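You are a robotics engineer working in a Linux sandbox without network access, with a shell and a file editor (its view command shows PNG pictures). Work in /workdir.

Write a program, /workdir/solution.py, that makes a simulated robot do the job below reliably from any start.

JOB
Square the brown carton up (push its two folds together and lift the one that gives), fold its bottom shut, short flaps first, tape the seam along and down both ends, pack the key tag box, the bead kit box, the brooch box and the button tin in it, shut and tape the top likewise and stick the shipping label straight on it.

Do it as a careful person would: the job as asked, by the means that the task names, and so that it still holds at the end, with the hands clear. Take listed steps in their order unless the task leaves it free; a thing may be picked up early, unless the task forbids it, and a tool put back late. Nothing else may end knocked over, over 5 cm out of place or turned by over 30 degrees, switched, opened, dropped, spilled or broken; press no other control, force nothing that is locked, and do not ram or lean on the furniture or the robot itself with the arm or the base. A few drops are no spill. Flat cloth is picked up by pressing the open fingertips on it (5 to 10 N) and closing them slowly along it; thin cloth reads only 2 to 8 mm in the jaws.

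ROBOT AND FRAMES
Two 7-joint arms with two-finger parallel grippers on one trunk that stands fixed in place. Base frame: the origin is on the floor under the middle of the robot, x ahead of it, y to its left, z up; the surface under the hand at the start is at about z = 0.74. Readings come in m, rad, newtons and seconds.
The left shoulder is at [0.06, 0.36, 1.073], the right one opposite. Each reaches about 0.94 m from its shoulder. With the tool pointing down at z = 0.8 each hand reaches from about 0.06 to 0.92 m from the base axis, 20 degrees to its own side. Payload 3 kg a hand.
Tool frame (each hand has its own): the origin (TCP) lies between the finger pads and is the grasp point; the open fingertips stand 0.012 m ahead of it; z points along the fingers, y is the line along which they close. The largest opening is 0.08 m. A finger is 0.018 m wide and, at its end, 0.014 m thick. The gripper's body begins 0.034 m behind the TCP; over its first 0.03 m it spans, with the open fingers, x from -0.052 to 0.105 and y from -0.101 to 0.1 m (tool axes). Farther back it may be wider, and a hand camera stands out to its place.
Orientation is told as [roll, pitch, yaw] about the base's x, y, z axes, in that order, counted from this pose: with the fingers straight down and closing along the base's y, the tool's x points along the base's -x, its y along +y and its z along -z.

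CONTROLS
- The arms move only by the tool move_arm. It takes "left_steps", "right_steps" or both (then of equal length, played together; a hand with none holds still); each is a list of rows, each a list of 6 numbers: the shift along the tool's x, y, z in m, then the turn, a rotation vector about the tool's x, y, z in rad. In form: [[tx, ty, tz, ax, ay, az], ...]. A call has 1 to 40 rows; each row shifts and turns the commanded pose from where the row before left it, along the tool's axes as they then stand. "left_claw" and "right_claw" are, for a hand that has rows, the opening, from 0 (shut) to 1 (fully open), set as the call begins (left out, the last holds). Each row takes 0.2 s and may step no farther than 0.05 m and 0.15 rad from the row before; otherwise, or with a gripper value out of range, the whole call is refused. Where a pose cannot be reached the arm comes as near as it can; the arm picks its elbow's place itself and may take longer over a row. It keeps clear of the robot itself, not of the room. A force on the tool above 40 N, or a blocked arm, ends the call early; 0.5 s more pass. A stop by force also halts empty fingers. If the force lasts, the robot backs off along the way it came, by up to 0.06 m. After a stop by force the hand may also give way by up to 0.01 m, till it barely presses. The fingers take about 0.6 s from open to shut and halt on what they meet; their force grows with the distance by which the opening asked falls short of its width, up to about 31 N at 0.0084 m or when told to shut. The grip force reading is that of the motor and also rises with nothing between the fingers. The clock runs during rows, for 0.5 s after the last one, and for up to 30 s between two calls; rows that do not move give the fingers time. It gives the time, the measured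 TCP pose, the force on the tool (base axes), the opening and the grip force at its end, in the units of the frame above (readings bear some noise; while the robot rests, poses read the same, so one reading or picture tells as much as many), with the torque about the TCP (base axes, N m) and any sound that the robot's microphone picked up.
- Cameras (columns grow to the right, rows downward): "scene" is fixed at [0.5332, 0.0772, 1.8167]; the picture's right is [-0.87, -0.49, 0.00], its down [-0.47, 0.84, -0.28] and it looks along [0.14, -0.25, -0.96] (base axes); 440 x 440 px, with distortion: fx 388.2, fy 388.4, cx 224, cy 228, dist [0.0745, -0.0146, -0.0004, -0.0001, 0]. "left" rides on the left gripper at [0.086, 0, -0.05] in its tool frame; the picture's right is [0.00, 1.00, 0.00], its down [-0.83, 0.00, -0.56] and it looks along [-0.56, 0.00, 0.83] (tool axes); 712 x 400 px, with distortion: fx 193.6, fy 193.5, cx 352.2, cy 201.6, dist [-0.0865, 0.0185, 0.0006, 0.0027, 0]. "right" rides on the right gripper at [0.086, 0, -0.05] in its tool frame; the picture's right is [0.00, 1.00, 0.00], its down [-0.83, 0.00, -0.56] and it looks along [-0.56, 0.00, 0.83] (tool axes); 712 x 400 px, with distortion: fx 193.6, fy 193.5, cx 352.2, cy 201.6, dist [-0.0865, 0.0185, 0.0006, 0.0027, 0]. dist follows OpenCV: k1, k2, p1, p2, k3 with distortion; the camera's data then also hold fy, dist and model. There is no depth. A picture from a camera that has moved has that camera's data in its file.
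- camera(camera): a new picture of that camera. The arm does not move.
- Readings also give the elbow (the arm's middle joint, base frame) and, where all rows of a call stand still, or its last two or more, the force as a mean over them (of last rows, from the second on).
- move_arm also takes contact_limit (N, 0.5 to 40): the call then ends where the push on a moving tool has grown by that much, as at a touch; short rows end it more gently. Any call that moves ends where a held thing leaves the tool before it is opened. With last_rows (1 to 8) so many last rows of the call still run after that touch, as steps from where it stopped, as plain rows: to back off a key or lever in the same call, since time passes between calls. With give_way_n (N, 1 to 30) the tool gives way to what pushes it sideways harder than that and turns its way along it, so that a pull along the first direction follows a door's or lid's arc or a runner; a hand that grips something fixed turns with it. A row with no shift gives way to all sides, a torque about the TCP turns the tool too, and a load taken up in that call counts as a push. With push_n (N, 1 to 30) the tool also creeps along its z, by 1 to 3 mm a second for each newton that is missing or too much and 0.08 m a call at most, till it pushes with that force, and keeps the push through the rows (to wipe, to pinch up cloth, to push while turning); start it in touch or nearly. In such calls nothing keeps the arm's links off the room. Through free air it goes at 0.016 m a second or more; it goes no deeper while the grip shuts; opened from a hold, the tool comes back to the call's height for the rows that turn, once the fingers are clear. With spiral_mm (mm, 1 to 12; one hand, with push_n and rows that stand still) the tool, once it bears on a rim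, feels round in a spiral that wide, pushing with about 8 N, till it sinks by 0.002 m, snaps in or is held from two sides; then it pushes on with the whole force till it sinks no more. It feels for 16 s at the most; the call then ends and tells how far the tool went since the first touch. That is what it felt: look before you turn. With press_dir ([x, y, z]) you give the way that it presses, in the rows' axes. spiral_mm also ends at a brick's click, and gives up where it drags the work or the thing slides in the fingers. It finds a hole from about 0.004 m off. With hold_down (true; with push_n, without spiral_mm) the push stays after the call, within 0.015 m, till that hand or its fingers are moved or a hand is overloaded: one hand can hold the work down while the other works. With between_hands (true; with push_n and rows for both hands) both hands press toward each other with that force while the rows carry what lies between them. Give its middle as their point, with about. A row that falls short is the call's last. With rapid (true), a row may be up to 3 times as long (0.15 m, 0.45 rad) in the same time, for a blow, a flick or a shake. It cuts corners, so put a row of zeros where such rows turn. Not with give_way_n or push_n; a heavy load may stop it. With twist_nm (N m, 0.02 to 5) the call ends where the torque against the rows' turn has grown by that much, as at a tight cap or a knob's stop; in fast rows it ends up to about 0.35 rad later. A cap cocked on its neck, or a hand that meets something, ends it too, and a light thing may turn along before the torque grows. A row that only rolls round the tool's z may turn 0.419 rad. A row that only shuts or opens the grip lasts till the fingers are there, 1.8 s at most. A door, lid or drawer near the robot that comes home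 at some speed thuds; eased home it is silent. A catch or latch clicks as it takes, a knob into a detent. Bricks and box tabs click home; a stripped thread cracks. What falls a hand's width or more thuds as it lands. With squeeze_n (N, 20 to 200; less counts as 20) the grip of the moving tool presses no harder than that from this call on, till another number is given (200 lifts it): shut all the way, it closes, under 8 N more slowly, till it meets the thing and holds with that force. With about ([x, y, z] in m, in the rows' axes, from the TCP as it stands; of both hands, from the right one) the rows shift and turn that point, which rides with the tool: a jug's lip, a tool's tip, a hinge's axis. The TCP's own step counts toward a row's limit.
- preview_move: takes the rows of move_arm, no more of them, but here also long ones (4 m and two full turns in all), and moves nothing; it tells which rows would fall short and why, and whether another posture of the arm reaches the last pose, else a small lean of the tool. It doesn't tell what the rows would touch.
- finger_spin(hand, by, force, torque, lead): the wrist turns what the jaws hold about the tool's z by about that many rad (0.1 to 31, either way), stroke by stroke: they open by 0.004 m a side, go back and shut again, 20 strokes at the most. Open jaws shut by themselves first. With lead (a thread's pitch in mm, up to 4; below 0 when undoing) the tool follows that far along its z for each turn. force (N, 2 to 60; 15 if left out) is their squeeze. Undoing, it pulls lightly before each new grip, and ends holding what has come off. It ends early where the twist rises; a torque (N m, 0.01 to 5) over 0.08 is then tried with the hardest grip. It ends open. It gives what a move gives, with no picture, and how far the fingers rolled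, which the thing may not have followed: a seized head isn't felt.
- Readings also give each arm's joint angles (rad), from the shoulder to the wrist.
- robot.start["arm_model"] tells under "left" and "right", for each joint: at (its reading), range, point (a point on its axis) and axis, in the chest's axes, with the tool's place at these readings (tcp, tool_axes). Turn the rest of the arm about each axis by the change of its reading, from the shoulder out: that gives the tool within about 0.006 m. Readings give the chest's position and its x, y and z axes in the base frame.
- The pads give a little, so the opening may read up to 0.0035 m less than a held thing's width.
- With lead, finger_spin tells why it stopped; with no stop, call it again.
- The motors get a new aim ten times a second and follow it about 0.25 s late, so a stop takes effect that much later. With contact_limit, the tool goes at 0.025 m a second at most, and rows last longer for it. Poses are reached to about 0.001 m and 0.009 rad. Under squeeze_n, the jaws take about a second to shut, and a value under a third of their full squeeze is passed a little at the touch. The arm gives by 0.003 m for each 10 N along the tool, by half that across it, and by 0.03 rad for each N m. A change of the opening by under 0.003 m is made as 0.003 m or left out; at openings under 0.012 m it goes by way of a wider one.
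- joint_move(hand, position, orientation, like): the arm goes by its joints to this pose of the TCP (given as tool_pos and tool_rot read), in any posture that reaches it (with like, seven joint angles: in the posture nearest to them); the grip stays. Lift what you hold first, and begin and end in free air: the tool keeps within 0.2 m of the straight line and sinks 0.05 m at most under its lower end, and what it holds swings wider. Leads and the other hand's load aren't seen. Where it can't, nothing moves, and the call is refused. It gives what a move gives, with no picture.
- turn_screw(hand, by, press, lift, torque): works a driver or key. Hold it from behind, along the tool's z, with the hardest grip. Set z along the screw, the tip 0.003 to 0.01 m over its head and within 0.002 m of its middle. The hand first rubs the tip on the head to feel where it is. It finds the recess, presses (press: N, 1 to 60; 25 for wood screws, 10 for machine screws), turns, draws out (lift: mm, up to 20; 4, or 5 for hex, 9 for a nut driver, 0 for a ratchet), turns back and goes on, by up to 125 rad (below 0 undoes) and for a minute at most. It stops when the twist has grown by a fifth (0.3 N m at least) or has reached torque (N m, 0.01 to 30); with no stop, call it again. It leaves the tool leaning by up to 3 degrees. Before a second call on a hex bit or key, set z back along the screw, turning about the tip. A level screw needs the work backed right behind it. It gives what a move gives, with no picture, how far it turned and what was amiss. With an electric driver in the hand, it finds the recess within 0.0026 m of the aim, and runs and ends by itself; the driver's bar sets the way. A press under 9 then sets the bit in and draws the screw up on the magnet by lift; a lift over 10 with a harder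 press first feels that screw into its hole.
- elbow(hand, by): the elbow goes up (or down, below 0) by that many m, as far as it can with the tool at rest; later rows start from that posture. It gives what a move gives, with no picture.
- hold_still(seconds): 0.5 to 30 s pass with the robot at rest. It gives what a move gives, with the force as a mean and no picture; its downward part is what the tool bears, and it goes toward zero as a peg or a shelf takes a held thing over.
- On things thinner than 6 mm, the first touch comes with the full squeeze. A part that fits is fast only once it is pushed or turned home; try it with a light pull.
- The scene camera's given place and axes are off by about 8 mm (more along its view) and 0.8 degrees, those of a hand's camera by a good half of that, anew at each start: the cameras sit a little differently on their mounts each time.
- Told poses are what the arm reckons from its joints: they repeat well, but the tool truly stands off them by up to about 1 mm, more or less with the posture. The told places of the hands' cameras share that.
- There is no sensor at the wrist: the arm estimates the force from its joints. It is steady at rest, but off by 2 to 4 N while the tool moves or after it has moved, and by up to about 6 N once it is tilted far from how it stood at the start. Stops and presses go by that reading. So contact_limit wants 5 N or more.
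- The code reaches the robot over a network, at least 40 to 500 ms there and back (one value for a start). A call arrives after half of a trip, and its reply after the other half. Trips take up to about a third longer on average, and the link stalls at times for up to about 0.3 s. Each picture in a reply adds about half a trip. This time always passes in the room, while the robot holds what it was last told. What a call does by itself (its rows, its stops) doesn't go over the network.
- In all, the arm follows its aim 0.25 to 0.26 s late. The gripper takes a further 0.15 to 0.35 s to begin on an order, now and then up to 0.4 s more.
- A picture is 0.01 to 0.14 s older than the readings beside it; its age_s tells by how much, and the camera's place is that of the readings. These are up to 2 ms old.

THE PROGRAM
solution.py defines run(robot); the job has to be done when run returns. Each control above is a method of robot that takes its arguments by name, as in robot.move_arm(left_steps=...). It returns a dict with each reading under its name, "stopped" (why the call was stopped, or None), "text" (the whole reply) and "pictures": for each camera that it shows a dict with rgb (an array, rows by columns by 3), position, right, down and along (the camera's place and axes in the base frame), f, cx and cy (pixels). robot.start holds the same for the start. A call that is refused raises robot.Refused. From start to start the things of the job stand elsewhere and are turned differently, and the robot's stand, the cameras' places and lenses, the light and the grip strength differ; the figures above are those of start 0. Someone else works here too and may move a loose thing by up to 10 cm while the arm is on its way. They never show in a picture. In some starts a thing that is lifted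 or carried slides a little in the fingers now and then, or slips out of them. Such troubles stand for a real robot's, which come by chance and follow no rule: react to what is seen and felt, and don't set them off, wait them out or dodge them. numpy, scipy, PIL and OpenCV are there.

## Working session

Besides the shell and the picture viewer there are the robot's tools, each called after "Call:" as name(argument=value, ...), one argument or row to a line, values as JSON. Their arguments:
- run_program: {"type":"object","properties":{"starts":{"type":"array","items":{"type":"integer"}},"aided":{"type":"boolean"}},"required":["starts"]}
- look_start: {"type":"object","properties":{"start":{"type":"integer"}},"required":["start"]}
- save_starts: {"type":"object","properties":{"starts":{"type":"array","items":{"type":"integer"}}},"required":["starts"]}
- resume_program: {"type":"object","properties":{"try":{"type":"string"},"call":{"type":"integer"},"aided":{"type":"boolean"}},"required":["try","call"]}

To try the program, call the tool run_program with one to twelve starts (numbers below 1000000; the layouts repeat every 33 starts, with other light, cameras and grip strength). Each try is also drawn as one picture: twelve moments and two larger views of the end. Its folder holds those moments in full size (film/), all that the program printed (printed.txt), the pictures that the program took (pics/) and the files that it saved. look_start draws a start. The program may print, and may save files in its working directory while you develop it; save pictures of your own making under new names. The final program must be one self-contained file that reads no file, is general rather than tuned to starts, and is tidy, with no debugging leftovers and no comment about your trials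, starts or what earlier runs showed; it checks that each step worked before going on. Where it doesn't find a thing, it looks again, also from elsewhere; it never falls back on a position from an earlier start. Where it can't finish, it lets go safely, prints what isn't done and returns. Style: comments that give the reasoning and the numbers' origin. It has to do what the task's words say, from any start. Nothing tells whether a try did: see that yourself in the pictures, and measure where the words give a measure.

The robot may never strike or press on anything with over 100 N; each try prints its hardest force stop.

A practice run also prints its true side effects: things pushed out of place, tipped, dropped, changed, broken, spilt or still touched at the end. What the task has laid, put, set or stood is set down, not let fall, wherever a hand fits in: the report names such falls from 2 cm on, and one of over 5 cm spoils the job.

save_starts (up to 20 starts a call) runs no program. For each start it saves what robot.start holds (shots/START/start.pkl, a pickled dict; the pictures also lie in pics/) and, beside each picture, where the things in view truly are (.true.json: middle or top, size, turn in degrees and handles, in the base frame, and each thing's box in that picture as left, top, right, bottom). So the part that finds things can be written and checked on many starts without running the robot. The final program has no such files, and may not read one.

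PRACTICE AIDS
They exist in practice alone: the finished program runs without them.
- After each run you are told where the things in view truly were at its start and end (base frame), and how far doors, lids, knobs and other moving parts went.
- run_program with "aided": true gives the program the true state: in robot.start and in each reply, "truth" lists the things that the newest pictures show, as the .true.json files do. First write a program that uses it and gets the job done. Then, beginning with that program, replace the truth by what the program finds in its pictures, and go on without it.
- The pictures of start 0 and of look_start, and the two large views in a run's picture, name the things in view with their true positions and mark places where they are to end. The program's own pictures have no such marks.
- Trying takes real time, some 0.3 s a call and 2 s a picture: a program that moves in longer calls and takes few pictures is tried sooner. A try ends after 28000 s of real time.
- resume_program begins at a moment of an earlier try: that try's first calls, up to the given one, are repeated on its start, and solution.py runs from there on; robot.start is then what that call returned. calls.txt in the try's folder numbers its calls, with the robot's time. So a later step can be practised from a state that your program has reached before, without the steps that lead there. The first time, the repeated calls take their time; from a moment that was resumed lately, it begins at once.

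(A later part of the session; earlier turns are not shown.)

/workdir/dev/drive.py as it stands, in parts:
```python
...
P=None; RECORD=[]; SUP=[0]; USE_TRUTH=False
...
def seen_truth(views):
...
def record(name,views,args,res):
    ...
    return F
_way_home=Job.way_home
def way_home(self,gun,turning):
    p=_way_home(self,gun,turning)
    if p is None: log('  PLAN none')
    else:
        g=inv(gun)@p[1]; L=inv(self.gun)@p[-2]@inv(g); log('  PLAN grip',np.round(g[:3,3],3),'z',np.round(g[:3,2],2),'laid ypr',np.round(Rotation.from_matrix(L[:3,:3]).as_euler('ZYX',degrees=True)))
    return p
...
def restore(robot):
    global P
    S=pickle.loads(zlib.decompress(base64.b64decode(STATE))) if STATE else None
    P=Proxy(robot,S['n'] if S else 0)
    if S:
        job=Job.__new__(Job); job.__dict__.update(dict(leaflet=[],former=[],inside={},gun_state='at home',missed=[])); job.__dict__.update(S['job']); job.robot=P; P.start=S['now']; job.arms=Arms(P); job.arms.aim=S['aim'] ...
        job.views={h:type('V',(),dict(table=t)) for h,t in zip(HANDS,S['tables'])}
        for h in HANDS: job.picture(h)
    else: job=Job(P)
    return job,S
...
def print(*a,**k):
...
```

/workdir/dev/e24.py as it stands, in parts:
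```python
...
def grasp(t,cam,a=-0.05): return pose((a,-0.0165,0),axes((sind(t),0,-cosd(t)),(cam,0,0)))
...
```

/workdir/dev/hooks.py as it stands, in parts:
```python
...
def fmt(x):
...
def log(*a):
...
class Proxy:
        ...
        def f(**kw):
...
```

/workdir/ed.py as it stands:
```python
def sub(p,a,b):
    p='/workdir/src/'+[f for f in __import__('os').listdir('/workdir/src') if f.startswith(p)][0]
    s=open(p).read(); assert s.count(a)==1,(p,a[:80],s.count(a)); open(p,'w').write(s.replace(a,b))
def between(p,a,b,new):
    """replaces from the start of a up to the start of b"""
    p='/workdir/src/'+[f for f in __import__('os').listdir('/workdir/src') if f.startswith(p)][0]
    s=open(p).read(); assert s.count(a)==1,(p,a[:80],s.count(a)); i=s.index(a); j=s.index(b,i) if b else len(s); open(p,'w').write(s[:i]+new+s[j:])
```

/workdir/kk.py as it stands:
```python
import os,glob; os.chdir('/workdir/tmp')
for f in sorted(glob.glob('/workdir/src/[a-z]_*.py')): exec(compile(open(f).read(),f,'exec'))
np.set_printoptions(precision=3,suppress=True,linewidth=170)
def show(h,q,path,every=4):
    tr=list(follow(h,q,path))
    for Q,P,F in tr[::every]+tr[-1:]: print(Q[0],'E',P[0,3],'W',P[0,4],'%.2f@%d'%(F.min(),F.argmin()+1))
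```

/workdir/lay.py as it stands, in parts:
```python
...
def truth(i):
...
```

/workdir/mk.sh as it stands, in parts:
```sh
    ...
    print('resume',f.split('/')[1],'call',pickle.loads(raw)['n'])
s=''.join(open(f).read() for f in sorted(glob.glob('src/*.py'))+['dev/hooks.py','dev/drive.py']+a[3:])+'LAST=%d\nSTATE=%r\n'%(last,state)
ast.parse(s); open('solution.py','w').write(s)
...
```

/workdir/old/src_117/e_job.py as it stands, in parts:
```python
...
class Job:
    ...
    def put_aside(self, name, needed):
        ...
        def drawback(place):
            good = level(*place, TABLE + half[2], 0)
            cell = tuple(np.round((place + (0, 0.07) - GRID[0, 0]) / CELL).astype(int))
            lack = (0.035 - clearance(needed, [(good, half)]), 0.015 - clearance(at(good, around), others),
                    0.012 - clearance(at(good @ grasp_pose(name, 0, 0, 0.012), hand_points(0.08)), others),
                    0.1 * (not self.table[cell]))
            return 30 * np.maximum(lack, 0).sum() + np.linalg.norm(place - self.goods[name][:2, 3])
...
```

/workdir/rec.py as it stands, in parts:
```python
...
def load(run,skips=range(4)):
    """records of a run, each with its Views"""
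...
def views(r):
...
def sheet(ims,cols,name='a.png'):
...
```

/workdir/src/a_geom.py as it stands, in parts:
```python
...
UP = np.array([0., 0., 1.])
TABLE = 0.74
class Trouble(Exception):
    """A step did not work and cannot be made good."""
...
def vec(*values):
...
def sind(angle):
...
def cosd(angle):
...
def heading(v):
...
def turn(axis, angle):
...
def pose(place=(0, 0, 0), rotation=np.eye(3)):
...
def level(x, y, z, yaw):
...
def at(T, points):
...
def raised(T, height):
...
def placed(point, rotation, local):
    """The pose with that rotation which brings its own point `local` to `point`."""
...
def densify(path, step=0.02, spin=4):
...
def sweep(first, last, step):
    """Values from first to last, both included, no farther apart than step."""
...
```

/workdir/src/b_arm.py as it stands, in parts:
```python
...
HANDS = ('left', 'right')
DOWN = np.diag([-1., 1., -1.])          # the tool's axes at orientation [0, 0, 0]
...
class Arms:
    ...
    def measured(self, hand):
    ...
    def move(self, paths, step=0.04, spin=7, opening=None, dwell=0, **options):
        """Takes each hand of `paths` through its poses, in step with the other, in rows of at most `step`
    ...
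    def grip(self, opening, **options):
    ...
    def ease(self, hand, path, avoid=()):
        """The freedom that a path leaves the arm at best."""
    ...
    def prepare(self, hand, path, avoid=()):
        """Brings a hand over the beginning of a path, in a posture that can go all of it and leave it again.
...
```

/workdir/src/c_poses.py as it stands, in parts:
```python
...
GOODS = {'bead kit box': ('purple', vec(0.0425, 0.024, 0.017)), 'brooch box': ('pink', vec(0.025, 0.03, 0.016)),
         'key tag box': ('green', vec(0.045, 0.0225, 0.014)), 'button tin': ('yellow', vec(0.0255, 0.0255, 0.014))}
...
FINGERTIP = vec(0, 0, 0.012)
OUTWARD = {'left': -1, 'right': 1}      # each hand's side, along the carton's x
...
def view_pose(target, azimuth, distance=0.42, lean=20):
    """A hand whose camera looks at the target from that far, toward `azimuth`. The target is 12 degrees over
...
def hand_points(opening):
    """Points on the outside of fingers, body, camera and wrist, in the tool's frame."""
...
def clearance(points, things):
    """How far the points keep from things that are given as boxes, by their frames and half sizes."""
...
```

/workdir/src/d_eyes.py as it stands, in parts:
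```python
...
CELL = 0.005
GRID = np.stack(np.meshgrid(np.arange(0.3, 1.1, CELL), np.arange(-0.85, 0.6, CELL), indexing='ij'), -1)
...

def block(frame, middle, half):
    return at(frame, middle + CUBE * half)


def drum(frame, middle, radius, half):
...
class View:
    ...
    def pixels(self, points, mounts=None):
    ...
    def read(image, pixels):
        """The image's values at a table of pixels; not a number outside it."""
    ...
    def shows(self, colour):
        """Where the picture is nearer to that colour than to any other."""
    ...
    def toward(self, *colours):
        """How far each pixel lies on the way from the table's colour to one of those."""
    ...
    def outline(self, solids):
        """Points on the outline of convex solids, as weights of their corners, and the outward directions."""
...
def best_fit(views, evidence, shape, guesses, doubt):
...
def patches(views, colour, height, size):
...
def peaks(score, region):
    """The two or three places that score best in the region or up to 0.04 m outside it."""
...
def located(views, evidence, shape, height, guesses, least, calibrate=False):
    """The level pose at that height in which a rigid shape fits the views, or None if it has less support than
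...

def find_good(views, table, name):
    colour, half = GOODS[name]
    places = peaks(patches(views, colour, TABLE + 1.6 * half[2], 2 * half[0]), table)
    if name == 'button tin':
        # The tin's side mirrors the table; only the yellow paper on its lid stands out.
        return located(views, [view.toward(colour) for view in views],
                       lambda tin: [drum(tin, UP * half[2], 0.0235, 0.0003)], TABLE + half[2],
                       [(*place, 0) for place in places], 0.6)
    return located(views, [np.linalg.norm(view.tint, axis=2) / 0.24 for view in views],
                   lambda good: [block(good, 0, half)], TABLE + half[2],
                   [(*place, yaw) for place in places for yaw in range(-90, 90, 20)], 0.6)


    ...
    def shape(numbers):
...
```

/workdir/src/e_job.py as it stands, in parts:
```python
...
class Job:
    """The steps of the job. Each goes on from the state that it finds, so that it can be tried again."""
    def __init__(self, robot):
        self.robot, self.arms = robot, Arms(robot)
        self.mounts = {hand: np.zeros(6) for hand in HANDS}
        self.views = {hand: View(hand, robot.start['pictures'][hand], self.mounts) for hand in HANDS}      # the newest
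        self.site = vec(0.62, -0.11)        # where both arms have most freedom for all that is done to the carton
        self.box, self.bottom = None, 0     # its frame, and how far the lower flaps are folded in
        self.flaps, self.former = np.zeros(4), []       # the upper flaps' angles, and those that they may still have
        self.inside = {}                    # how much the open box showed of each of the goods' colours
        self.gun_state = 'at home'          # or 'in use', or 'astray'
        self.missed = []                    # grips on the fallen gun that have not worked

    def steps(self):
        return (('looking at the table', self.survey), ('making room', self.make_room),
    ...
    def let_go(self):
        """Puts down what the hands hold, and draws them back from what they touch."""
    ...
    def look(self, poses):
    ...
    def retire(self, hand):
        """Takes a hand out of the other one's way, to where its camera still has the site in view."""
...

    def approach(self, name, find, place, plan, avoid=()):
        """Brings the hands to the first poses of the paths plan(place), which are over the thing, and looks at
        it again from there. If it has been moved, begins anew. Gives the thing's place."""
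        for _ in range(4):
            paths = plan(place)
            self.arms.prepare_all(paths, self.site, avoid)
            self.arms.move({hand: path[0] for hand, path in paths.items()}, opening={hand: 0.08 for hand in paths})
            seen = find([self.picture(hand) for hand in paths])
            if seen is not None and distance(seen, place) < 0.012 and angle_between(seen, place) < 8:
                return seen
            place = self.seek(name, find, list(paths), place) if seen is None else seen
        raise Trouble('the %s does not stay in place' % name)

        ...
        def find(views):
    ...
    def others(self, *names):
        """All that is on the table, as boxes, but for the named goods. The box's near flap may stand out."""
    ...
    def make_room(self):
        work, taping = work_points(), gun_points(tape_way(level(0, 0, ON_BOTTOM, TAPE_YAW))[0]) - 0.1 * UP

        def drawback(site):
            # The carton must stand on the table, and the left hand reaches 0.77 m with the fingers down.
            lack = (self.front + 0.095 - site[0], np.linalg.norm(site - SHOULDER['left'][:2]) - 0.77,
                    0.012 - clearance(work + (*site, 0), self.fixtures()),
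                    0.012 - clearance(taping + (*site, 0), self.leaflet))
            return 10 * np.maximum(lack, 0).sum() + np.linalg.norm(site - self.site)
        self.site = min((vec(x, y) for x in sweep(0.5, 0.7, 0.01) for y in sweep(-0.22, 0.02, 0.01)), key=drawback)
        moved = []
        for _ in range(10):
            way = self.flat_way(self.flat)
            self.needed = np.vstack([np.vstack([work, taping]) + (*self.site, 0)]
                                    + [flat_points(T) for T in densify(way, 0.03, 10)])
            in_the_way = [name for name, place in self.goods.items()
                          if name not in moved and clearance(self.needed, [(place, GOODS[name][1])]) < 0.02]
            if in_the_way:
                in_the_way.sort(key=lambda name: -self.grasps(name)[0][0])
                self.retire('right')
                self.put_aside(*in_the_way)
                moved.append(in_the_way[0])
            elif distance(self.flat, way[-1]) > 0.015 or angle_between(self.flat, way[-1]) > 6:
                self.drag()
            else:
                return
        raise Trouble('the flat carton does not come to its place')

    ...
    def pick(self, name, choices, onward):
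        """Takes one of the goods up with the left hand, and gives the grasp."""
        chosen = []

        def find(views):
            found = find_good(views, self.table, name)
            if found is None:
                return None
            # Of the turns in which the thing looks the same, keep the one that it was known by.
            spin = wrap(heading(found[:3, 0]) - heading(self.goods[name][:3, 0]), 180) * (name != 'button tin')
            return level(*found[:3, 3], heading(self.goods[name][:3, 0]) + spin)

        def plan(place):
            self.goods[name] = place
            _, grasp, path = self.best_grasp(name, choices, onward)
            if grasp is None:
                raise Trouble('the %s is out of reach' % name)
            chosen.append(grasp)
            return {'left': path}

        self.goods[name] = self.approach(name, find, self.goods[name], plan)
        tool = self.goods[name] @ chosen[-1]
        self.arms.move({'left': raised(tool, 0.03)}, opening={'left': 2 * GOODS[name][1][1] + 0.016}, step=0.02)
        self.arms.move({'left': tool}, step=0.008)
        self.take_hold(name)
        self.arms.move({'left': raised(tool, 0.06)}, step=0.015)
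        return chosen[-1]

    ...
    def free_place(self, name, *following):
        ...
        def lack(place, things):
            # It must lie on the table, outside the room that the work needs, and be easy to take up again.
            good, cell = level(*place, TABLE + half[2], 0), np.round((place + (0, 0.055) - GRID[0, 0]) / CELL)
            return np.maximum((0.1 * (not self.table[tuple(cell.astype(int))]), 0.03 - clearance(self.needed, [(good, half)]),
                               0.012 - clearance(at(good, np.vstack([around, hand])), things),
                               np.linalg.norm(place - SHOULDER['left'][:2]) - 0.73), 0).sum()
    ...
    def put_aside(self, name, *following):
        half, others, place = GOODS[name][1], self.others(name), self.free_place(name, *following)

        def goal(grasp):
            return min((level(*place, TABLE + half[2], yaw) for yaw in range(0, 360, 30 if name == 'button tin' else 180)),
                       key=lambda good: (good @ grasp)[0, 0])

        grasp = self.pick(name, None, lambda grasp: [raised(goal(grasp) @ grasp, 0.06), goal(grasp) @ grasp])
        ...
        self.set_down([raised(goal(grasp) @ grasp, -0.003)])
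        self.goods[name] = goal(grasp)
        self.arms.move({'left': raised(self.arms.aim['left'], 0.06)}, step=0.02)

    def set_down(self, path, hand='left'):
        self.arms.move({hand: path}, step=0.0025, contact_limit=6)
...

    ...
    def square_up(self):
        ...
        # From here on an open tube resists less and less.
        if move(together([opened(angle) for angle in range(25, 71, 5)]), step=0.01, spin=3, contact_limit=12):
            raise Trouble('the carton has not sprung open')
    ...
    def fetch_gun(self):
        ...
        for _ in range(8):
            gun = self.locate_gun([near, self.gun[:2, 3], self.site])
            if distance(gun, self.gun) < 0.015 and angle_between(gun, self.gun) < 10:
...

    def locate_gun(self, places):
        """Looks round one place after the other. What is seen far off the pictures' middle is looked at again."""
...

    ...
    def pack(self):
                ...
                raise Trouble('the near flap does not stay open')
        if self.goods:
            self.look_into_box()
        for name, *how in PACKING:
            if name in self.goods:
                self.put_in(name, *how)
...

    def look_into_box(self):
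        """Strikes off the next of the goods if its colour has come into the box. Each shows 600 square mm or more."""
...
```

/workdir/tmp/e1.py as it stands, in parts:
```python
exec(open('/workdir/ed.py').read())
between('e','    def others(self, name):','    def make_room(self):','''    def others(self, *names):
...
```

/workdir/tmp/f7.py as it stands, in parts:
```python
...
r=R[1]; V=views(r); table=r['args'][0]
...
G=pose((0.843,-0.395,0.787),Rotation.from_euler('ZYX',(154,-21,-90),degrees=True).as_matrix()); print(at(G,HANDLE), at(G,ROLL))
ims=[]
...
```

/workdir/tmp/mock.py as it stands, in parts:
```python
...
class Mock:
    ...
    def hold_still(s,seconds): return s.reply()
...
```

```bash
cd /workdir; python3 - <<'EOF'
exec(open('/workdir/ed.py').read())
sub('e','spin=3, contact_limit=12)','spin=3, contact_limit=15)')
sub('d','''def find_good(views, table, name):
    colour, half = GOODS[name]
    places = peaks(patches(views, colour, TABLE + 1.6 * half[2], 2 * half[0]), table)
    if name == 'button tin':
        # The tin's side mirrors the table; only the yellow paper on its lid stands out.
        return located(views, [view.toward(colour) for view in views],
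                       lambda tin: [drum(tin, UP * half[2], 0.0235, 0.0003)], TABLE + half[2],
                       [(*place, 0) for place in places], 0.6)
    return located(views, [np.linalg.norm(view.tint, axis=2) / 0.24 for view in views],
                   lambda good: [block(good, 0, half)], TABLE + half[2],
                   [(*place, yaw) for place in places for yaw in range(-90, 90, 20)], 0.6)
''','''def good_shape(name, good):
    """The tin's side mirrors the table; only the yellow paper on its lid stands out."""
    half = GOODS[name][1]
    return [drum(good, UP * half[2], 0.0235, 0.0003) if name == 'button tin' else block(good, 0, half)]


def find_good(views, table, name):
    """One of the goods as it lies flat on the table."""
    (colour, half), tin = GOODS[name], name == 'button tin'
    places = peaks(patches(views, colour, TABLE + 1.6 * half[2], 2 * half[0]), table)
    return located(views, [view.toward(colour) if tin else np.linalg.norm(view.tint, axis=2) / 0.24 for view in views],
                   partial(good_shape, name), TABLE + half[2],
                   [(*place, yaw) for place in places for yaw in range(-90, 90, 180 if tin else 20)], 0.6)


def find_fallen_good(views, table, name):
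    """One of the goods however it lies or leans. It may touch others, so only its own colour counts."""
    def frame(numbers):
        return pose(numbers[:3], Rotation.from_rotvec(numbers[3:], degrees=True).as_matrix())
    colour, half = GOODS[name]
    heights = TABLE + sweep(0.02, 0.1, 0.01)
    score = np.dstack([patches(views, colour, height, half[1]) * table for height in heights])
    *cell, layer = np.unravel_index(score.argmax(), score.shape)
    evidence = [ndimage.gaussian_filter(1. * ndimage.binary_fill_holes(view.shows(colour)), 0.7) for view in views]
    # A box looks the same after a half turn, so turns of up to a quarter either way are enough.
    guesses = [(*GRID[tuple(cell)], heights[layer], *spin) for spin in product(sweep(-72, 72, 36), repeat=3)]
    numbers, support = best_fit(views, evidence, lambda numbers: good_shape(name, frame(numbers)), guesses,
                                (0.02, 0.02, 0.02, 15, 15, 15))
    return frame(numbers) if support >= 0.4 else None
''')
between('e','    def locate_gun(self, places):','    def way_home','')
sub('e',"gun = self.locate_gun([near, self.gun[:2, 3], self.site])","gun = self.locate('tape gun', find_fallen_gun, 'right', [near, self.gun[:2, 3], self.site], 0.46)")
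sub('e','''    def approach(self, name, find''','''    def locate(self, name, find, hand, places, away):
        """Looks round one place after the other for a thing that has fallen. What is seen far off the pictures'
        middle is looked at again."""
        for _ in range(6):
            place, *places = places
            found = find([self.look({hand: view_pose(vec(*place, TABLE + 0.04), azimuth * OUTWARD[hand], away)})[0]
                          for azimuth in (-20, 35, 90)], self.table)
            if found is not None and np.linalg.norm(found[:2, 3] - place) < 0.13:
                return found
            places = places + [place] if found is None else [found[:2, 3]] + places
        raise Trouble('the %s is not to be seen' % name)

    def approach(self, name, find''')
sub('e','''        self.missed = []                    # grips on the fallen gun that have not worked
''','''        self.missed = []                    # grips on the fallen gun that have not worked
        self.handled = None                 # the one of the goods that was gone for and isn't put down yet
''')
sub('e','''        """Takes one of the goods up with the left hand, and gives the grasp."""
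        chosen = []
''','''        """Takes one of the goods up with the left hand, and gives the grasp."""
        chosen, self.handled = [], name
''')
sub('e','''        self.goods[name] = goal(grasp)
''','''        self.goods[name], self.handled = goal(grasp), None
''')
sub('e','''    def set_down(self, path, hand='left'):''','''    def settle(self):
        """Sees where the one of the goods has come to rest that was lost, and nudges it till it lies flat."""
        name = self.handled
        if name not in self.goods:
            return
        half, near = GOODS[name][1], self.goods[name][:2, 3]
        self.retire('right')
        for _ in range(6):
            good = self.locate(name, partial(find_fallen_good, name=name), 'left', [near, self.site + (0, 0.25)], 0.34)
            if abs(good[2, 2]) > cosd(12) and good[2, 3] < TABLE + half[2] + 0.012:
                self.goods[name], self.handled = level(*good[:2, 3], TABLE + half[2], heading(good[:3, 0])), None
                return
            near = self.nudge(name, good)
        raise Trouble('the %s does not lie flat' % name)

    def nudge(self, name, good):
        """Pushes near the top of a thing that stands on edge or lies on others. Gives where it should fall."""
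        half, things = GOODS[name][1], self.others(name)
        corners = block(good, 0, half)
        height = max(corners[:, 2].max() - 0.012, TABLE + 0.02)

        def choice(way, yaw):
            ahead = vec(cosd(way), sind(way), 0)
            reach = np.ptp(corners @ ahead) / 2
            first, last = (placed((*(good[:3, 3] + gone * ahead)[:2], height), turn(UP, yaw) @ DOWN, FINGERTIP)
                           for gone in (-reach - 0.03, 0.045 - reach))
            fallen = level(*(good[:3, 3] + 0.055 * ahead)[:2], TABLE + half[2], heading(good[:3, 0]))
            room = (clearance(np.vstack([at(T, hand_points(0)) for T in densify([first, last])]), things),
                    clearance(block(fallen, 0, half), things), (fallen[0, 3] - self.front - 0.06) / 2)
            # It tips over most easily along its thin way.
            merit = 3 * min(room[0], 0.005) + np.minimum(room[1:], 0.02).sum() + 0.05 * abs(ahead @ good[:3, 2])
            return merit - 1e-5 * abs(yaw), [raised(first, 0.06), first, last, raised(last, 0.06)], fallen[:2, 3]
        for _, path, place in sorted((choice(way, yaw) for way in range(0, 360, 20) for yaw in (-90, -45, 0, 45)),
                                     key=lambda entry: -entry[0]):
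            if self.arms.ease('left', path) > 0.1:
                self.arms.prepare('left', path)
                self.arms.move({'left': path[0]}, opening={'left': 0})
                self.arms.move({'left': path[1:3]}, step=0.005, contact_limit=10)
                self.arms.move({'left': raised(self.arms.aim['left'], 0.06)}, step=0.015)
                return place
        raise Trouble('the %s is out of reach' % name)

    def set_down(self, path, hand='left'):''')
sub('e','''        moved = []
        for _ in range(10):''','''        self.settle()
        moved = []
        for _ in range(10):''')
sub('e','''        if self.goods:
            self.look_into_box()
        for name''','''        if self.goods:
            self.look_into_box()
            self.settle()
        for name''')
s=open('dev/drive.py').read()
s=s.replace("missed=[])","missed=[],handled=None)")
s=s.replace("_way_home=Job.way_home","""_ffo=find_fallen_good
def find_fallen_good(views,table,name):
    F=_ffo(views,table,name); record('find_fallen_good',views,(table,name),F); t=seen_truth(views).get(name)
    log('  SEE#%d'%P.n,'fallen',name,'NONE' if F is None else '%s x %s z %s'%(fmt(np.round(F[:3,3],3)),fmt(np.round(F[:3,0],2)),fmt(np.round(F[:3,2],2))),'s%.2f'%SUP[0],'true',t and (t['centre'],t['yaw'],t['tilt']))
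    return F
_way_home=Job.way_home""")
open('dev/drive.py','w').write(s)
EOF
cat > tmp/g3.py <<'EOF'
exec(open('/workdir/rec.py').read())
import time
R=load('121_start14'); G=[r for r in R if r['name']=='find_good' and len(r['pics'])==1]
V=[views(r)[0] for r in G]; table=np.ones(GRID.shape[:2],bool)
print(G[3]['truth']['key tag box'])
for idx in ((2,3,4),(2,),(2,4,6),(1,2,3)):
    t=time.time(); W=[V[i] for i in idx]; F=find_fallen_good(W,table,'key tag box'); print(idx,time.time()-t); print(F)
for name in ('bead kit box','brooch box','button tin'):
    F=find_fallen_good([V[i] for i in (1,2,3)],table,name); print(name,None if F is None else (F[:3,3],F[:3,2]),G[3]['truth'][name]['centre'])
EOF
cd tmp; python3 g3.py
```

```text
{'name': 'key tag box', 'centre': [0.589, 0.039, 0.766], 'size': [0.09, 0.045, 0.028], 'yaw': 11.0, 'tilt': 136, 'foot_top_z': [0.74, 0.791]}
(2, 3, 4) 1.7790873050689697
[[ 0.985 -0.127 -0.118  0.588]
 [ 0.173  0.668  0.724  0.041]
 [-0.013 -0.733  0.68   0.765]
 [ 0.     0.     0.     1.   ]]
(2,) 0.5593528747558594
[[ 0.992 -0.128 -0.021  0.584]
 [ 0.101  0.66   0.744  0.045]
 [-0.081 -0.74   0.668  0.772]
 [ 0.     0.     0.     1.   ]]
(2, 4, 6) 1.5066437721252441
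[[ 0.968 -0.247 -0.038  0.588]
 [ 0.236  0.956 -0.175  0.039]
 [ 0.08   0.16   0.984  0.763]
 [ 0.     0.     0.     1.   ]]
(1, 2, 3) 1.6406919956207275
[[ 0.984 -0.134 -0.118  0.588]
 [ 0.178  0.689  0.703  0.041]
 [-0.013 -0.713  0.701  0.765]
 [ 0.     0.     0.     1.   ]]
bead kit box (array([0.542, 0.128, 0.757]), array([-0.008,  0.021,  1.   ])) [0.543, 0.127, 0.757]
brooch box (array([0.667, 0.099, 0.758]), array([-0.06 , -0.045,  0.997])) [0.668, 0.098, 0.756]
button tin (array([0.66 , 0.019, 0.753]), array([ 0.057, -0.059,  0.997])) [0.66, 0.017, 0.754]
```

```bash
cd /workdir; cat > dev/gd.py <<'EOF'
def recover(job):
    for _ in range(3):
        try:
            job.let_go(); job.settle(); log('SETTLED',{n[:4]:P.truth[n]['tilt'] for n in GOODS}); return True
        except Trouble as e:
            log('FAILED settle',repr(e)[:120],' < '.join('%s:%d'%(f.name,f.lineno) for f in traceback.extract_tb(e.__traceback__)[::-1][:5]))
    log('GAVE UP'); return False
def run(robot):
    job,S=restore(robot); arms=job.arms
    arms.now=P.hold_still(seconds=0.5); arms.aim={h:arms.measured(h) for h in HANDS}
    job.handled='key tag box'
    if not recover(job): return
    for name,other,off,height,tilt,lean in GD:
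        log('DROP',name,other,off,height,tilt,lean)
        try:
            grasp=job.pick(name,None,lambda g:[])
            T=arms.aim['left']; p=job.goods[other][:3,3]+(*off,0); p[2]=TABLE+height
            goal=pose(p,T[:3,:3]@turn((1,0,0),tilt)@turn((0,1,0),lean))
            arms.move({'left':[raised(T,0.05),raised(goal,0.04),goal]},step=0.03)
            arms.grip({'left':0.08}); P.hold_still(seconds=1)
        except Trouble as e: log('FAILED drop',repr(e)[:100])
        job.handled=name
        if not recover(job) and name!='button tin': return
    log('DONE')
GD=[('brooch box','bead kit box',(0,0),0.085,0,0),('bead kit box','key tag box',(0.0,0.03),0.1,10,0),('key tag box','brooch box',(-0.02,0.09),0.16,35,0),
    ('bead kit box','brooch box',(-0.03,0.14),0.13,0,-60),('brooch box','key tag box',(0.02,-0.02),0.2,0,20),('button tin','bead kit box',(0.0,0.028),0.11,0,0),('button tin','key tag box',(0.0,-0.028),0.11,0,0)]
EOF
./mk.sh 99 121_start14 1 dev/gd.py
```

```text
resume 121_start14 call 19
```

Call:
resume_program(
  try="121_start14",
  call=33,
  aided=true,
)

```text
start 14: the program ran to its end; ended at 423 s after 186 calls; force stops 0; side effects: key tag box was let fall 5 cm into its place; picture: runs/124_start14/film.png
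truly, at the start (base frame, m): brown carton middle [0.646, -0.165, 0.742], turned -107.0 degrees; key tag box middle [0.534, 0.022, 0.754], turned 6.0 degrees; brown carton inside top [0.603, -0.152, 0.818], turned -107.0 degrees; bead kit box middle [0.543, 0.127, 0.757], turned -76.0 degrees; brooch box middle [0.668, 0.098, 0.756], turned 91.0 degrees; button tin middle [0.66, 0.017, 0.754], turned -1.0 degrees; shipping label middle [0.775, 0.07, 0.815], turned -53.0 degrees; brown carton back wall middle [0.602, -0.308, 0.751], turned to 178.0 degrees (shut 90.0, open 0.0); brown carton back top flap middle [0.687, -0.334, 0.751], turned to 0.0 degrees (shut 90.0, open 0.0); brown carton back bottom flap middle [0.517, -0.282, 0.751], turned to 0.0 degrees (shut 90.0, open 0.0); brown carton left wall middle [0.656, -0.131, 0.748], turned to 2.0 degrees (shut 90.0, open 0.0); brown carton front top flap middle [0.731, -0.191, 0.742], turned to 0.0 degrees (shut 90.0, open 0.0); brown carton front bottom flap middle [0.561, -0.139, 0.742], turned to 0.0 degrees (shut 90.0, open 0.0); brown carton left top flap middle [0.738, -0.156, 0.748], turned to 0.0 degrees (shut 90.0, open 0.0); brown carton left bottom flap middle [0.575, -0.106, 0.748], turned to 0.0 degrees (shut 90.0, open 0.0); label feeder middle [0.795, 0.086, 0.777], turned -53.0 degrees
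truly, at the end (base frame, m): brown carton middle [0.646, -0.165, 0.742], turned -107.0 degrees; key tag box middle [0.589, 0.039, 0.766], turned 11.0 degrees; brown carton inside top [0.603, -0.152, 0.818], turned -107.0 degrees; bead kit box middle [0.543, 0.127, 0.757], turned -76.0 degrees; brooch box middle [0.668, 0.098, 0.756], turned 91.0 degrees; button tin middle [0.66, 0.017, 0.754], turned 0.0 degrees; shipping label middle [0.775, 0.07, 0.815], turned -53.0 degrees; label feeder middle [0.795, 0.086, 0.777], turned -53.0 degrees
truly, parts that move: brown carton back wall turns from 90 (shut) to 0 (open) degrees: 178 at the start, 178 to 178 on the way, 178 at the end; brown carton back top flap turns from 90 (shut) to 0 (open) degrees: 0 at the start, 0 to 0 on the way, 0 at the end; brown carton back bottom flap turns from 90 (shut) to 0 (open) degrees: 0 at the start, 0 to 0 on the way, 0 at the end; brown carton left wall turns from 90 (shut) to 0 (open) degrees: 2 at the start, 2 to 2 on the way, 2 at the end; brown carton front top flap turns from 90 (shut) to 0 (open) degrees: 0 at the start, 0 to 0 on the way, 0 at the end; brown carton front bottom flap turns from 90 (shut) to 0 (open) degrees: 0 at the start, 0 to 0 on the way, 0 at the end; brown carton left top flap turns from 90 (shut) to 0 (open) degrees: 0 at the start, 0 to 0 on the way, 0 at the end; brown carton left bottom flap turns from 90 (shut) to 0 (open) degrees: 0 at the start, 0 to 0 on the way, 0 at the end
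```

```bash
cd /workdir; grep -E "fallen|DROP|SETTLED|FAIL|GAVE|DONE|>>" $(ls -d runs/* | tail -1)/log.txt | sed 's/ q\[[^]]*\]//g; s/ w0[.0-9]*//g' | cut -c1-190
```

```text
  SEE#37 fallen key tag box [0.665 0.439 0.786] x [1 -0.02 0.03] z [-0.02 -1 -0.02] s0.62 true ([0.589, 0.039, 0.766], 11.0, 136)
  SEE#46 fallen key tag box [0.586 0.046 0.769] x [1 0.05 -0.05] z [-0.01 0.82 0.57] s0.74 true ([0.589, 0.039, 0.766], 11.0, 136)
  SEE#56 fallen key tag box NONE s0.29 true ([0.589, 0.039, 0.766], 11.0, 136)
  SEE#65 fallen key tag box NONE s0.34 true ([0.589, 0.039, 0.766], 11.0, 136)
  SEE#74 fallen key tag box NONE s0.28 true ([0.589, 0.039, 0.766], 11.0, 136)
  SEE#84 fallen key tag box NONE s0.29 true ([0.589, 0.039, 0.766], 11.0, 136)
FAILED settle Trouble('the key tag box is not to be seen') locate:1177 < settle:1456 < recover:2159
  SEE#97 fallen key tag box [0.666 0.44 0.785] x [1 -0.04 0.04] z [-0.04 -1 -0.03] s0.58 true ([0.589, 0.039, 0.766], 11.0, 136)
  SEE#106 fallen key tag box [0.586 0.046 0.769] x [1 0 -0.09] z [0.05 0.83 0.55] s0.78 true ([0.589, 0.039, 0.766], 11.0, 136)
  SEE#116 fallen key tag box NONE s0.28 true ([0.589, 0.039, 0.766], 11.0, 136)
  SEE#125 fallen key tag box NONE s0.31 true ([0.589, 0.039, 0.766], 11.0, 136)
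  SEE#134 fallen key tag box [0.68 0.435 0.793] x [0.99 0.1 -0.1] z [0.1 -0.99 0.06] s0.50 true ([0.589, 0.039, 0.766], 11.0, 136)
  SEE#144 fallen key tag box [0.586 0.046 0.769] x [0.99 -0.01 -0.1] z [0.06 0.85 0.52] s0.76 true ([0.589, 0.039, 0.766], 11.0, 136)
FAILED settle Trouble('the key tag box is not to be seen') locate:1177 < settle:1456 < recover:2159
  SEE#157 fallen key tag box [0.659 0.437 0.786] x [0.97 -0.16 0.16] z [0.14 0.98 0.15] s0.63 true ([0.589, 0.039, 0.766], 11.0, 136)
  SEE#166 fallen key tag box [0.586 0.045 0.768] x [1 0.07 -0.07] z [-0 0.72 0.7] s0.72 true ([0.589, 0.039, 0.766], 11.0, 136)
  SEE#176 fallen key tag box [0.677 0.435 0.793] x [1 0.05 -0.05] z [0.05 -1 0.04] s0.52 true ([0.589, 0.039, 0.766], 11.0, 136)
  SEE#186 fallen key tag box [0.586 0.046 0.769] x [0.99 -0.04 -0.11] z [0.09 0.84 0.53] s0.76 true ([0.589, 0.039, 0.766], 11.0, 136)
  SEE#196 fallen key tag box NONE s0.26 true ([0.589, 0.039, 0.766], 11.0, 136)
  SEE#205 fallen key tag box NONE s0.30 true ([0.589, 0.039, 0.766], 11.0, 136)
FAILED settle Trouble('the key tag box is not to be seen') locate:1177 < settle:1456 < recover:2159
GAVE UP
```

```bash
cd /workdir; cat > tmp/g4.py <<'EOF'
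exec(open('/workdir/rec.py').read())
R=[r for r in load(sys.argv[1]) if r['name']=='find_fallen_good']; ims=[]
for k in map(int,sys.argv[2:]):
    r=R[k]; V=views(r); name=r['args'][1]
    for v,f in zip(V,r['files']):
        im=np.array(Image.open(f).convert('RGB')); m=v.shows(GOODS[name][0]); e=m^ndimage.binary_erosion(m); im[e]=(255,0,0)
        if r['res'] is not None:
            S=good_shape(name,r['res'])
            for p in v.pixels(v.outline(S)[0]@np.vstack(S)): cv2.circle(im,tuple(p.astype(int)),1,(255,255,0),-1)
        ims.append(cv2.resize(im,None,fx=0.7,fy=0.7,interpolation=cv2.INTER_AREA))
sheet(ims,3)
EOF
cd tmp; python3 g4.py 124_start14 0 2
```

```text
Traceback (most recent call last):
  File "/workdir/tmp/g4.py", line 9, in <module>
    for p in v.pixels(v.outline(S)[0]@np.vstack(S)): cv2.circle(im,tuple(p.astype(int)),1,(255,255,0),-1)
                                                     ~~~~~~~~~~^^^^^^^^^^^^^^^^^^^^^^^^^^^^^^^^^^^^^^^^^^
cv2.error: OpenCV(4.12.0) :-1: error: (-5:Bad argument) in function 'circle'
> Overload resolution failed:
>  - Can't parse 'center'. Sequence item with index 0 has a wrong type
>  - Can't parse 'center'. Sequence item with index 0 has a wrong type
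```

View /workdir/tmp/a.png

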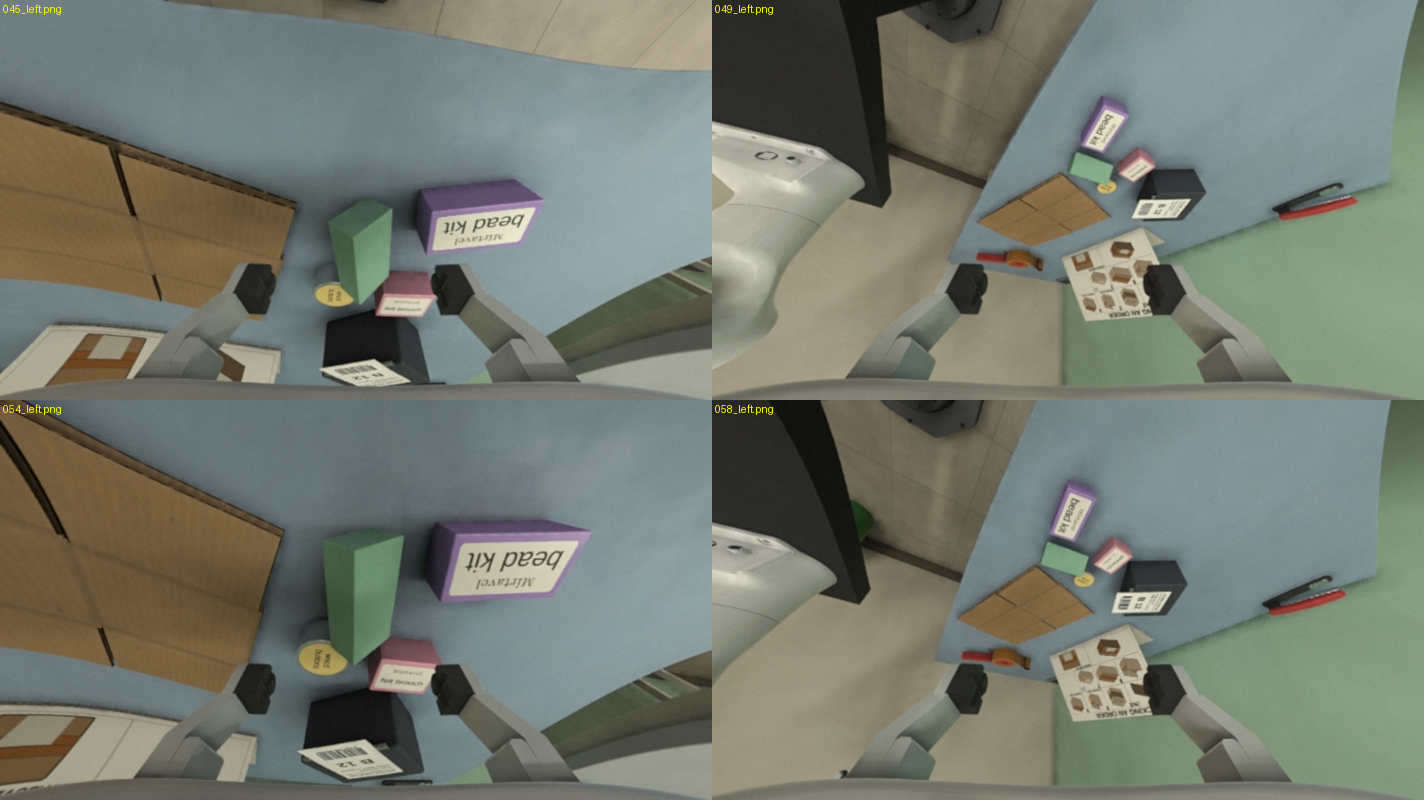

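```bash
cd /workdir/tmp; sed -i 's/cv2.circle(im,tuple(p.astype(int))/cv2.circle(im,tuple(int(x) for x in np.clip(p,-9,999))/' g4.py; python3 g4.py 124_start14 0 2
```

```text
(no output)
```

View /workdir/tmp/a.png

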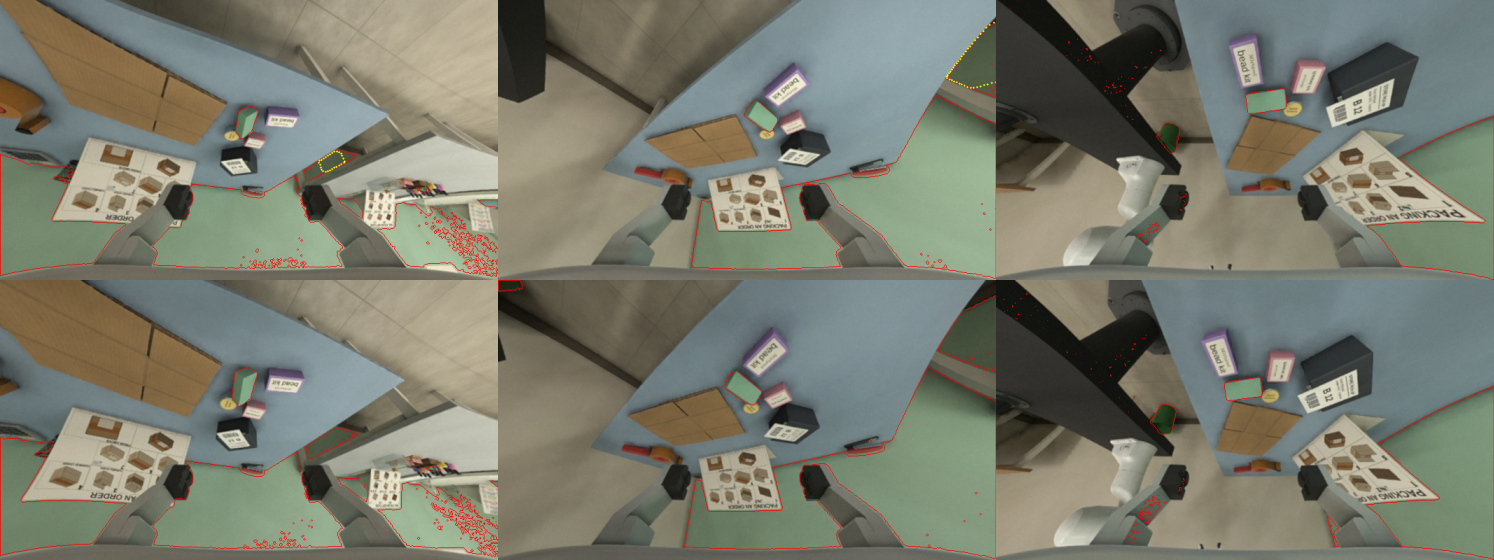

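```bash
cd /workdir; python3 - <<'EOF'
exec(open('/workdir/ed.py').read())
between('d','''    heights = TABLE + sweep(0.02, 0.1, 0.01)
''','''    numbers, support = best_fit(views, evidence, lambda numbers: good_shape''','''    heights = TABLE + sweep(0.02, 0.1, 0.01)
    # A patch of that colour counts for less if there is more round it, as on a wall.
    score = np.array([patches(views, colour, z, half[1]) - patches(views, colour, z, 0.15) for z in heights])
    middles = [(*place, heights[score[(slice(None), *cell_of(place))].argmax()])
               for place in peaks(score.max(0), ndimage.binary_erosion(table, iterations=10))]
    evidence = [ndimage.gaussian_filter(1. * ndimage.binary_fill_holes(view.shows(colour)), 0.7) for view in views]
    # A box looks the same after a half turn, so turns of up to a quarter either way are enough.
    guesses = [(*middle, *spin) for middle in middles for spin in product(sweep(-72, 72, 36), repeat=3)]
    if not guesses:
        return None
''')
sub('d','''def block(frame, middle, half):''','''def cell_of(place):
    return tuple(np.round((place - GRID[0, 0]) / CELL).astype(int))


def block(frame, middle, half):''')
sub('e','''            good, cell = level(*place, TABLE + half[2], 0), np.round((place + (0, 0.055) - GRID[0, 0]) / CELL)
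            return np.maximum((0.1 * (not self.table[tuple(cell.astype(int))]), 0.03 - clearance(self.needed, [(good, half)]),''','''            good = level(*place, TABLE + half[2], 0)
            return np.maximum((0.1 * (not self.table[cell_of(place + (0, 0.055))]),
                               0.03 - clearance(self.needed, [(good, half)]),''')
EOF
cat > tmp/g5.py <<'EOF'
exec(open('/workdir/rec.py').read())
import time
_fit=fit; SUP=[0]
def fit(*a,**k):
    r=_fit(*a,**k); SUP[0]=r[1]; return r
for run in sys.argv[1:]:
  for k,r in enumerate([r for r in load(run) if r['name']=='find_fallen_good']):
    t=time.time(); F=find_fallen_good(views(r),*r['args']); T=r['truth'].get(r['args'][1])
    print(k,r['args'][1][:4],'%.1fs s%.2f'%(time.time()-t,SUP[0]),None if F is None else (np.round(1000*(F[:3,3]-T['centre'])),round(np.degrees(np.arccos(abs(F[2,2]))))),T['tilt'])
EOF
cd tmp; python3 g5.py 124_start14 | head -12
```

```text
0 key  5.7s s0.87 (array([-2.,  2., -1.]), 47) 136
1 key  5.1s s0.74 (array([-4.,  8.,  3.]), 54) 136
2 key  4.6s s0.89 (array([-1.,  2., -1.]), 47) 136
3 key  5.5s s0.91 (array([-1.,  2.,  1.]), 51) 136
4 key  5.4s s0.90 (array([-1.,  2., -1.]), 47) 136
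5 key  5.5s s0.93 (array([-1.,  2., -1.]), 38) 136
6 key  4.6s s0.89 (array([-2.,  2., -1.]), 48) 136
7 key  4.9s s0.78 (array([-3.,  7.,  3.]), 56) 136
8 key  5.3s s0.88 (array([-1.,  2., -1.]), 48) 136
9 key  5.5s s0.92 (array([-1.,  2.,  0.]), 51) 136
10 key  5.4s s0.87 (array([-1.,  2., -1.]), 48) 136
11 key  5.1s s0.76 (array([-4.,  7.,  3.]), 57) 136
```

```bash
cd /workdir; ./mk.sh 99 121_start14 1 dev/gd.py
```

```text
resume 121_start14 call 19
```

Call:
resume_program(
  try="121_start14",
  call=33,
  aided=true,
)

```text
start 14: the program ran to its end; ended at 808 s after 306 calls; force stops 0; side effects: key tag box was let fall 5 cm into its place; picture: runs/125_start14/film.png
truly, at the start (base frame, m): brown carton middle [0.646, -0.165, 0.742], turned -107.0 degrees; key tag box middle [0.534, 0.022, 0.754], turned 6.0 degrees; brown carton inside top [0.603, -0.152, 0.818], turned -107.0 degrees; bead kit box middle [0.543, 0.127, 0.757], turned -76.0 degrees; brooch box middle [0.668, 0.098, 0.756], turned 91.0 degrees; button tin middle [0.66, 0.017, 0.754], turned -1.0 degrees; shipping label middle [0.775, 0.07, 0.815], turned -53.0 degrees; brown carton back wall middle [0.602, -0.308, 0.751], turned to 178.0 degrees (shut 90.0, open 0.0); brown carton back top flap middle [0.687, -0.334, 0.751], turned to 0.0 degrees (shut 90.0, open 0.0); brown carton back bottom flap middle [0.517, -0.282, 0.751], turned to 0.0 degrees (shut 90.0, open 0.0); brown carton left wall middle [0.656, -0.131, 0.748], turned to 2.0 degrees (shut 90.0, open 0.0); brown carton front top flap middle [0.731, -0.191, 0.742], turned to 0.0 degrees (shut 90.0, open 0.0); brown carton front bottom flap middle [0.561, -0.139, 0.742], turned to 0.0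 degrees (shut 90.0, open 0.0); brown carton left top flap middle [0.738, -0.156, 0.748], turned to 0.0 degrees (shut 90.0, open 0.0); brown carton left bottom flap middle [0.575, -0.106, 0.748], turned to 0.0 degrees (shut 90.0, open 0.0); label feeder middle [0.795, 0.086, 0.777], turned -53.0 degrees
truly, at the end (base frame, m): brown carton middle [0.646, -0.165, 0.742], turned -107.0 degrees; key tag box middle [0.585, 0.048, 0.754], turned 12.0 degrees; brown carton inside top [0.603, -0.152, 0.818], turned -107.0 degrees; bead kit box middle [0.544, 0.127, 0.757], turned -76.0 degrees; brooch box middle [0.62, 0.15, 0.765], turned 90.0 degrees; button tin middle [0.66, 0.017, 0.754], turned 0.0 degrees; shipping label middle [0.775, 0.07, 0.815], turned -53.0 degrees; label feeder middle [0.795, 0.086, 0.777], turned -53.0 degrees; brown carton left bottom flap middle [0.575, -0.106, 0.748], turned to 0.0 degrees (shut 90.0, open 0.0); brown carton left wall middle [0.656, -0.131, 0.748], turned to 2.0 degrees (shut 90.0, open 0.0); brown carton front bottom flap middle [0.561, -0.139, 0.742], turned to 0.0 degrees (shut 90.0, open 0.0); brown carton left top flap middle [0.738, -0.156, 0.748], turned to 0.0 degrees (shut 90.0, open 0.0); brown carton front top flap middle [0.731, -0.191, 0.742], turned to 0.0 degrees (shut 90.0, open 0.0)
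truly, parts that move: brown carton back wall turns from 90 (shut) to 0 (open) degrees: 178 at the start, 178 to 178 on the way, 178 at the end; brown carton back top flap turns from 90 (shut) to 0 (open) degrees: 0 at the start, 0 to 0 on the way, 0 at the end; brown carton back bottom flap turns from 90 (shut) to 0 (open) degrees: 0 at the start, 0 to 0 on the way, 0 at the end; brown carton left wall turns from 90 (shut) to 0 (open) degrees: 2 at the start, 2 to 2 on the way, 2 at the end; brown carton front top flap turns from 90 (shut) to 0 (open) degrees: 0 at the start, 0 to 0 on the way, 0 at the end; brown carton front bottom flap turns from 90 (shut) to 0 (open) degrees: 0 at the start, 0 to 0 on the way, 0 at the end; brown carton left top flap turns from 90 (shut) to 0 (open) degrees: 0 at the start, 0 to 0 on the way, 0 at the end; brown carton left bottom flap turns from 90 (shut) to 0 (open) degrees: 0 at the start, 0 to 0 on the way, 0 at the end
```

```bash
cd /workdir; grep -E "fallen|DROP|SETTLED|FAIL|GAVE|DONE|>>" $(ls -d runs/* | tail -1)/log.txt | sed 's/ q\[[^]]*\]//g; s/ w0[.0-9]*//g' | cut -c1-170
```

```text
  SEE#37 fallen key tag box [0.587 0.041 0.766] x [0.98 0.18 -0.01] z [-0.13 0.73 0.67] s0.89 true ([0.589, 0.039, 0.766], 11.0, 136)
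  SEE#52 fallen key tag box [0.584 0.05 0.757] x [0.98 0.19 -0] z [0.04 -0.19 0.98] s0.74 true ([0.585, 0.048, 0.754], 12.0, 180)
SETTLED {'bead': 0, 'broo': 0, 'key ': 180, 'butt': 0}
DROP brooch box bead kit box (0, 0) 0.085 0 0
  SEE#74 fallen brooch box [0.543 0.128 0.79] x [1 0.02 -0.01] z [0.01 0.01 1] s0.85 true ([0.544, 0.127, 0.79], 91.0, 0)
  SEE#90 fallen brooch box [0.6 0.128 0.766] x [0.02 0.03 -1] z [0.94 0.35 0.03] s0.71 true ([0.603, 0.127, 0.765], 108.0, 90)
  SEE#105 fallen brooch box [0.651 0.14 0.765] x [-0.05 -0.02 1] z [-1 -0.03 -0.05] s0.97 true ([0.653, 0.139, 0.765], 90.0, 90)
  SEE#119 fallen brooch box [0.694 0.146 0.765] x [-0.04 -0.02 1] z [-1 -0.03 -0.04] s0.91 true ([0.695, 0.145, 0.765], 90.0, 90)
  SEE#132 fallen brooch box [0.635 0.149 0.765] x [-0.04 -0.02 1] z [-1 0.07 -0.03] s0.99 true ([0.636, 0.148, 0.765], 85.0, 90)
  SEE#145 fallen brooch box [0.688 0.149 0.765] x [0.04 0.02 -1] z [1 0.03 0.04] s0.94 true ([0.688, 0.148, 0.765], 90.0, 90)
FAILED settle Trouble('the brooch box does not lie flat') settle:1470 < recover:2168
  SEE#160 fallen brooch box [0.631 0.15 0.766] x [0.03 0.01 -1] z [0.99 -0.1 0.03] s0.97 true ([0.632, 0.149, 0.765], 84.0, 90)
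  SEE#175 fallen brooch box [0.681 0.15 0.765] x [0.03 0.02 -1] z [1 0.01 0.03] s0.96 true ([0.681, 0.149, 0.765], 90.0, 90)
  SEE#190 fallen brooch box [0.627 0.15 0.765] x [0.04 0.02 -1] z [1 0.02 0.04] s1.00 true ([0.628, 0.149, 0.765], 90.0, 90)
  SEE#203 fallen brooch box [0.679 0.149 0.765] x [0.04 0.02 -1] z [1 0.04 0.04] s0.97 true ([0.68, 0.149, 0.765], 90.0, 90)
  SEE#217 fallen brooch box [0.626 0.15 0.765] x [-0.03 -0.02 1] z [-1 -0.01 -0.03] s1.00 true ([0.627, 0.149, 0.765], 90.0, 90)
  SEE#232 fallen brooch box [0.678 0.15 0.765] x [-0.02 -0.02 1] z [-1 -0.03 -0.02] s0.95 true ([0.679, 0.149, 0.765], 90.0, 90)
FAILED settle Trouble('the brooch box does not lie flat') settle:1470 < recover:2168
  SEE#248 fallen brooch box [0.624 0.15 0.766] x [-0.01 -0.01 1] z [-1 0.01 -0.01] s0.88 true ([0.626, 0.148, 0.765], 90.0, 90)
  SEE#263 fallen brooch box [0.677 0.15 0.765] x [-0.03 -0.02 1] z [-1 -0.03 -0.03] s0.97 true ([0.678, 0.149, 0.765], 91.0, 90)
  SEE#277 fallen brooch box [0.623 0.149 0.766] x [-0.06 -0.02 1] z [-1 -0.03 -0.06] s0.98 true ([0.624, 0.148, 0.765], 90.0, 90)
  SEE#292 fallen brooch box [0.674 0.15 0.765] x [0.05 0.03 -1] z [1 0.03 0.05] s0.94 true ([0.675, 0.149, 0.765], 90.0, 90)
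  SEE#306 fallen brooch box [0.621 0.15 0.765] x [-0.05 -0.02 1] z [-1 -0.02 -0.05] s0.97 true ([0.623, 0.149, 0.765], 90.0, 90)
  SEE#321 fallen brooch box [0.673 0.151 0.765] x [-0.03 -0.01 1] z [-1 -0.01 -0.03] s0.96 true ([0.674, 0.15, 0.765], 90.0, 90)
FAILED settle Trouble('the brooch box does not lie flat') settle:1470 < recover:2168
GAVE UP
```

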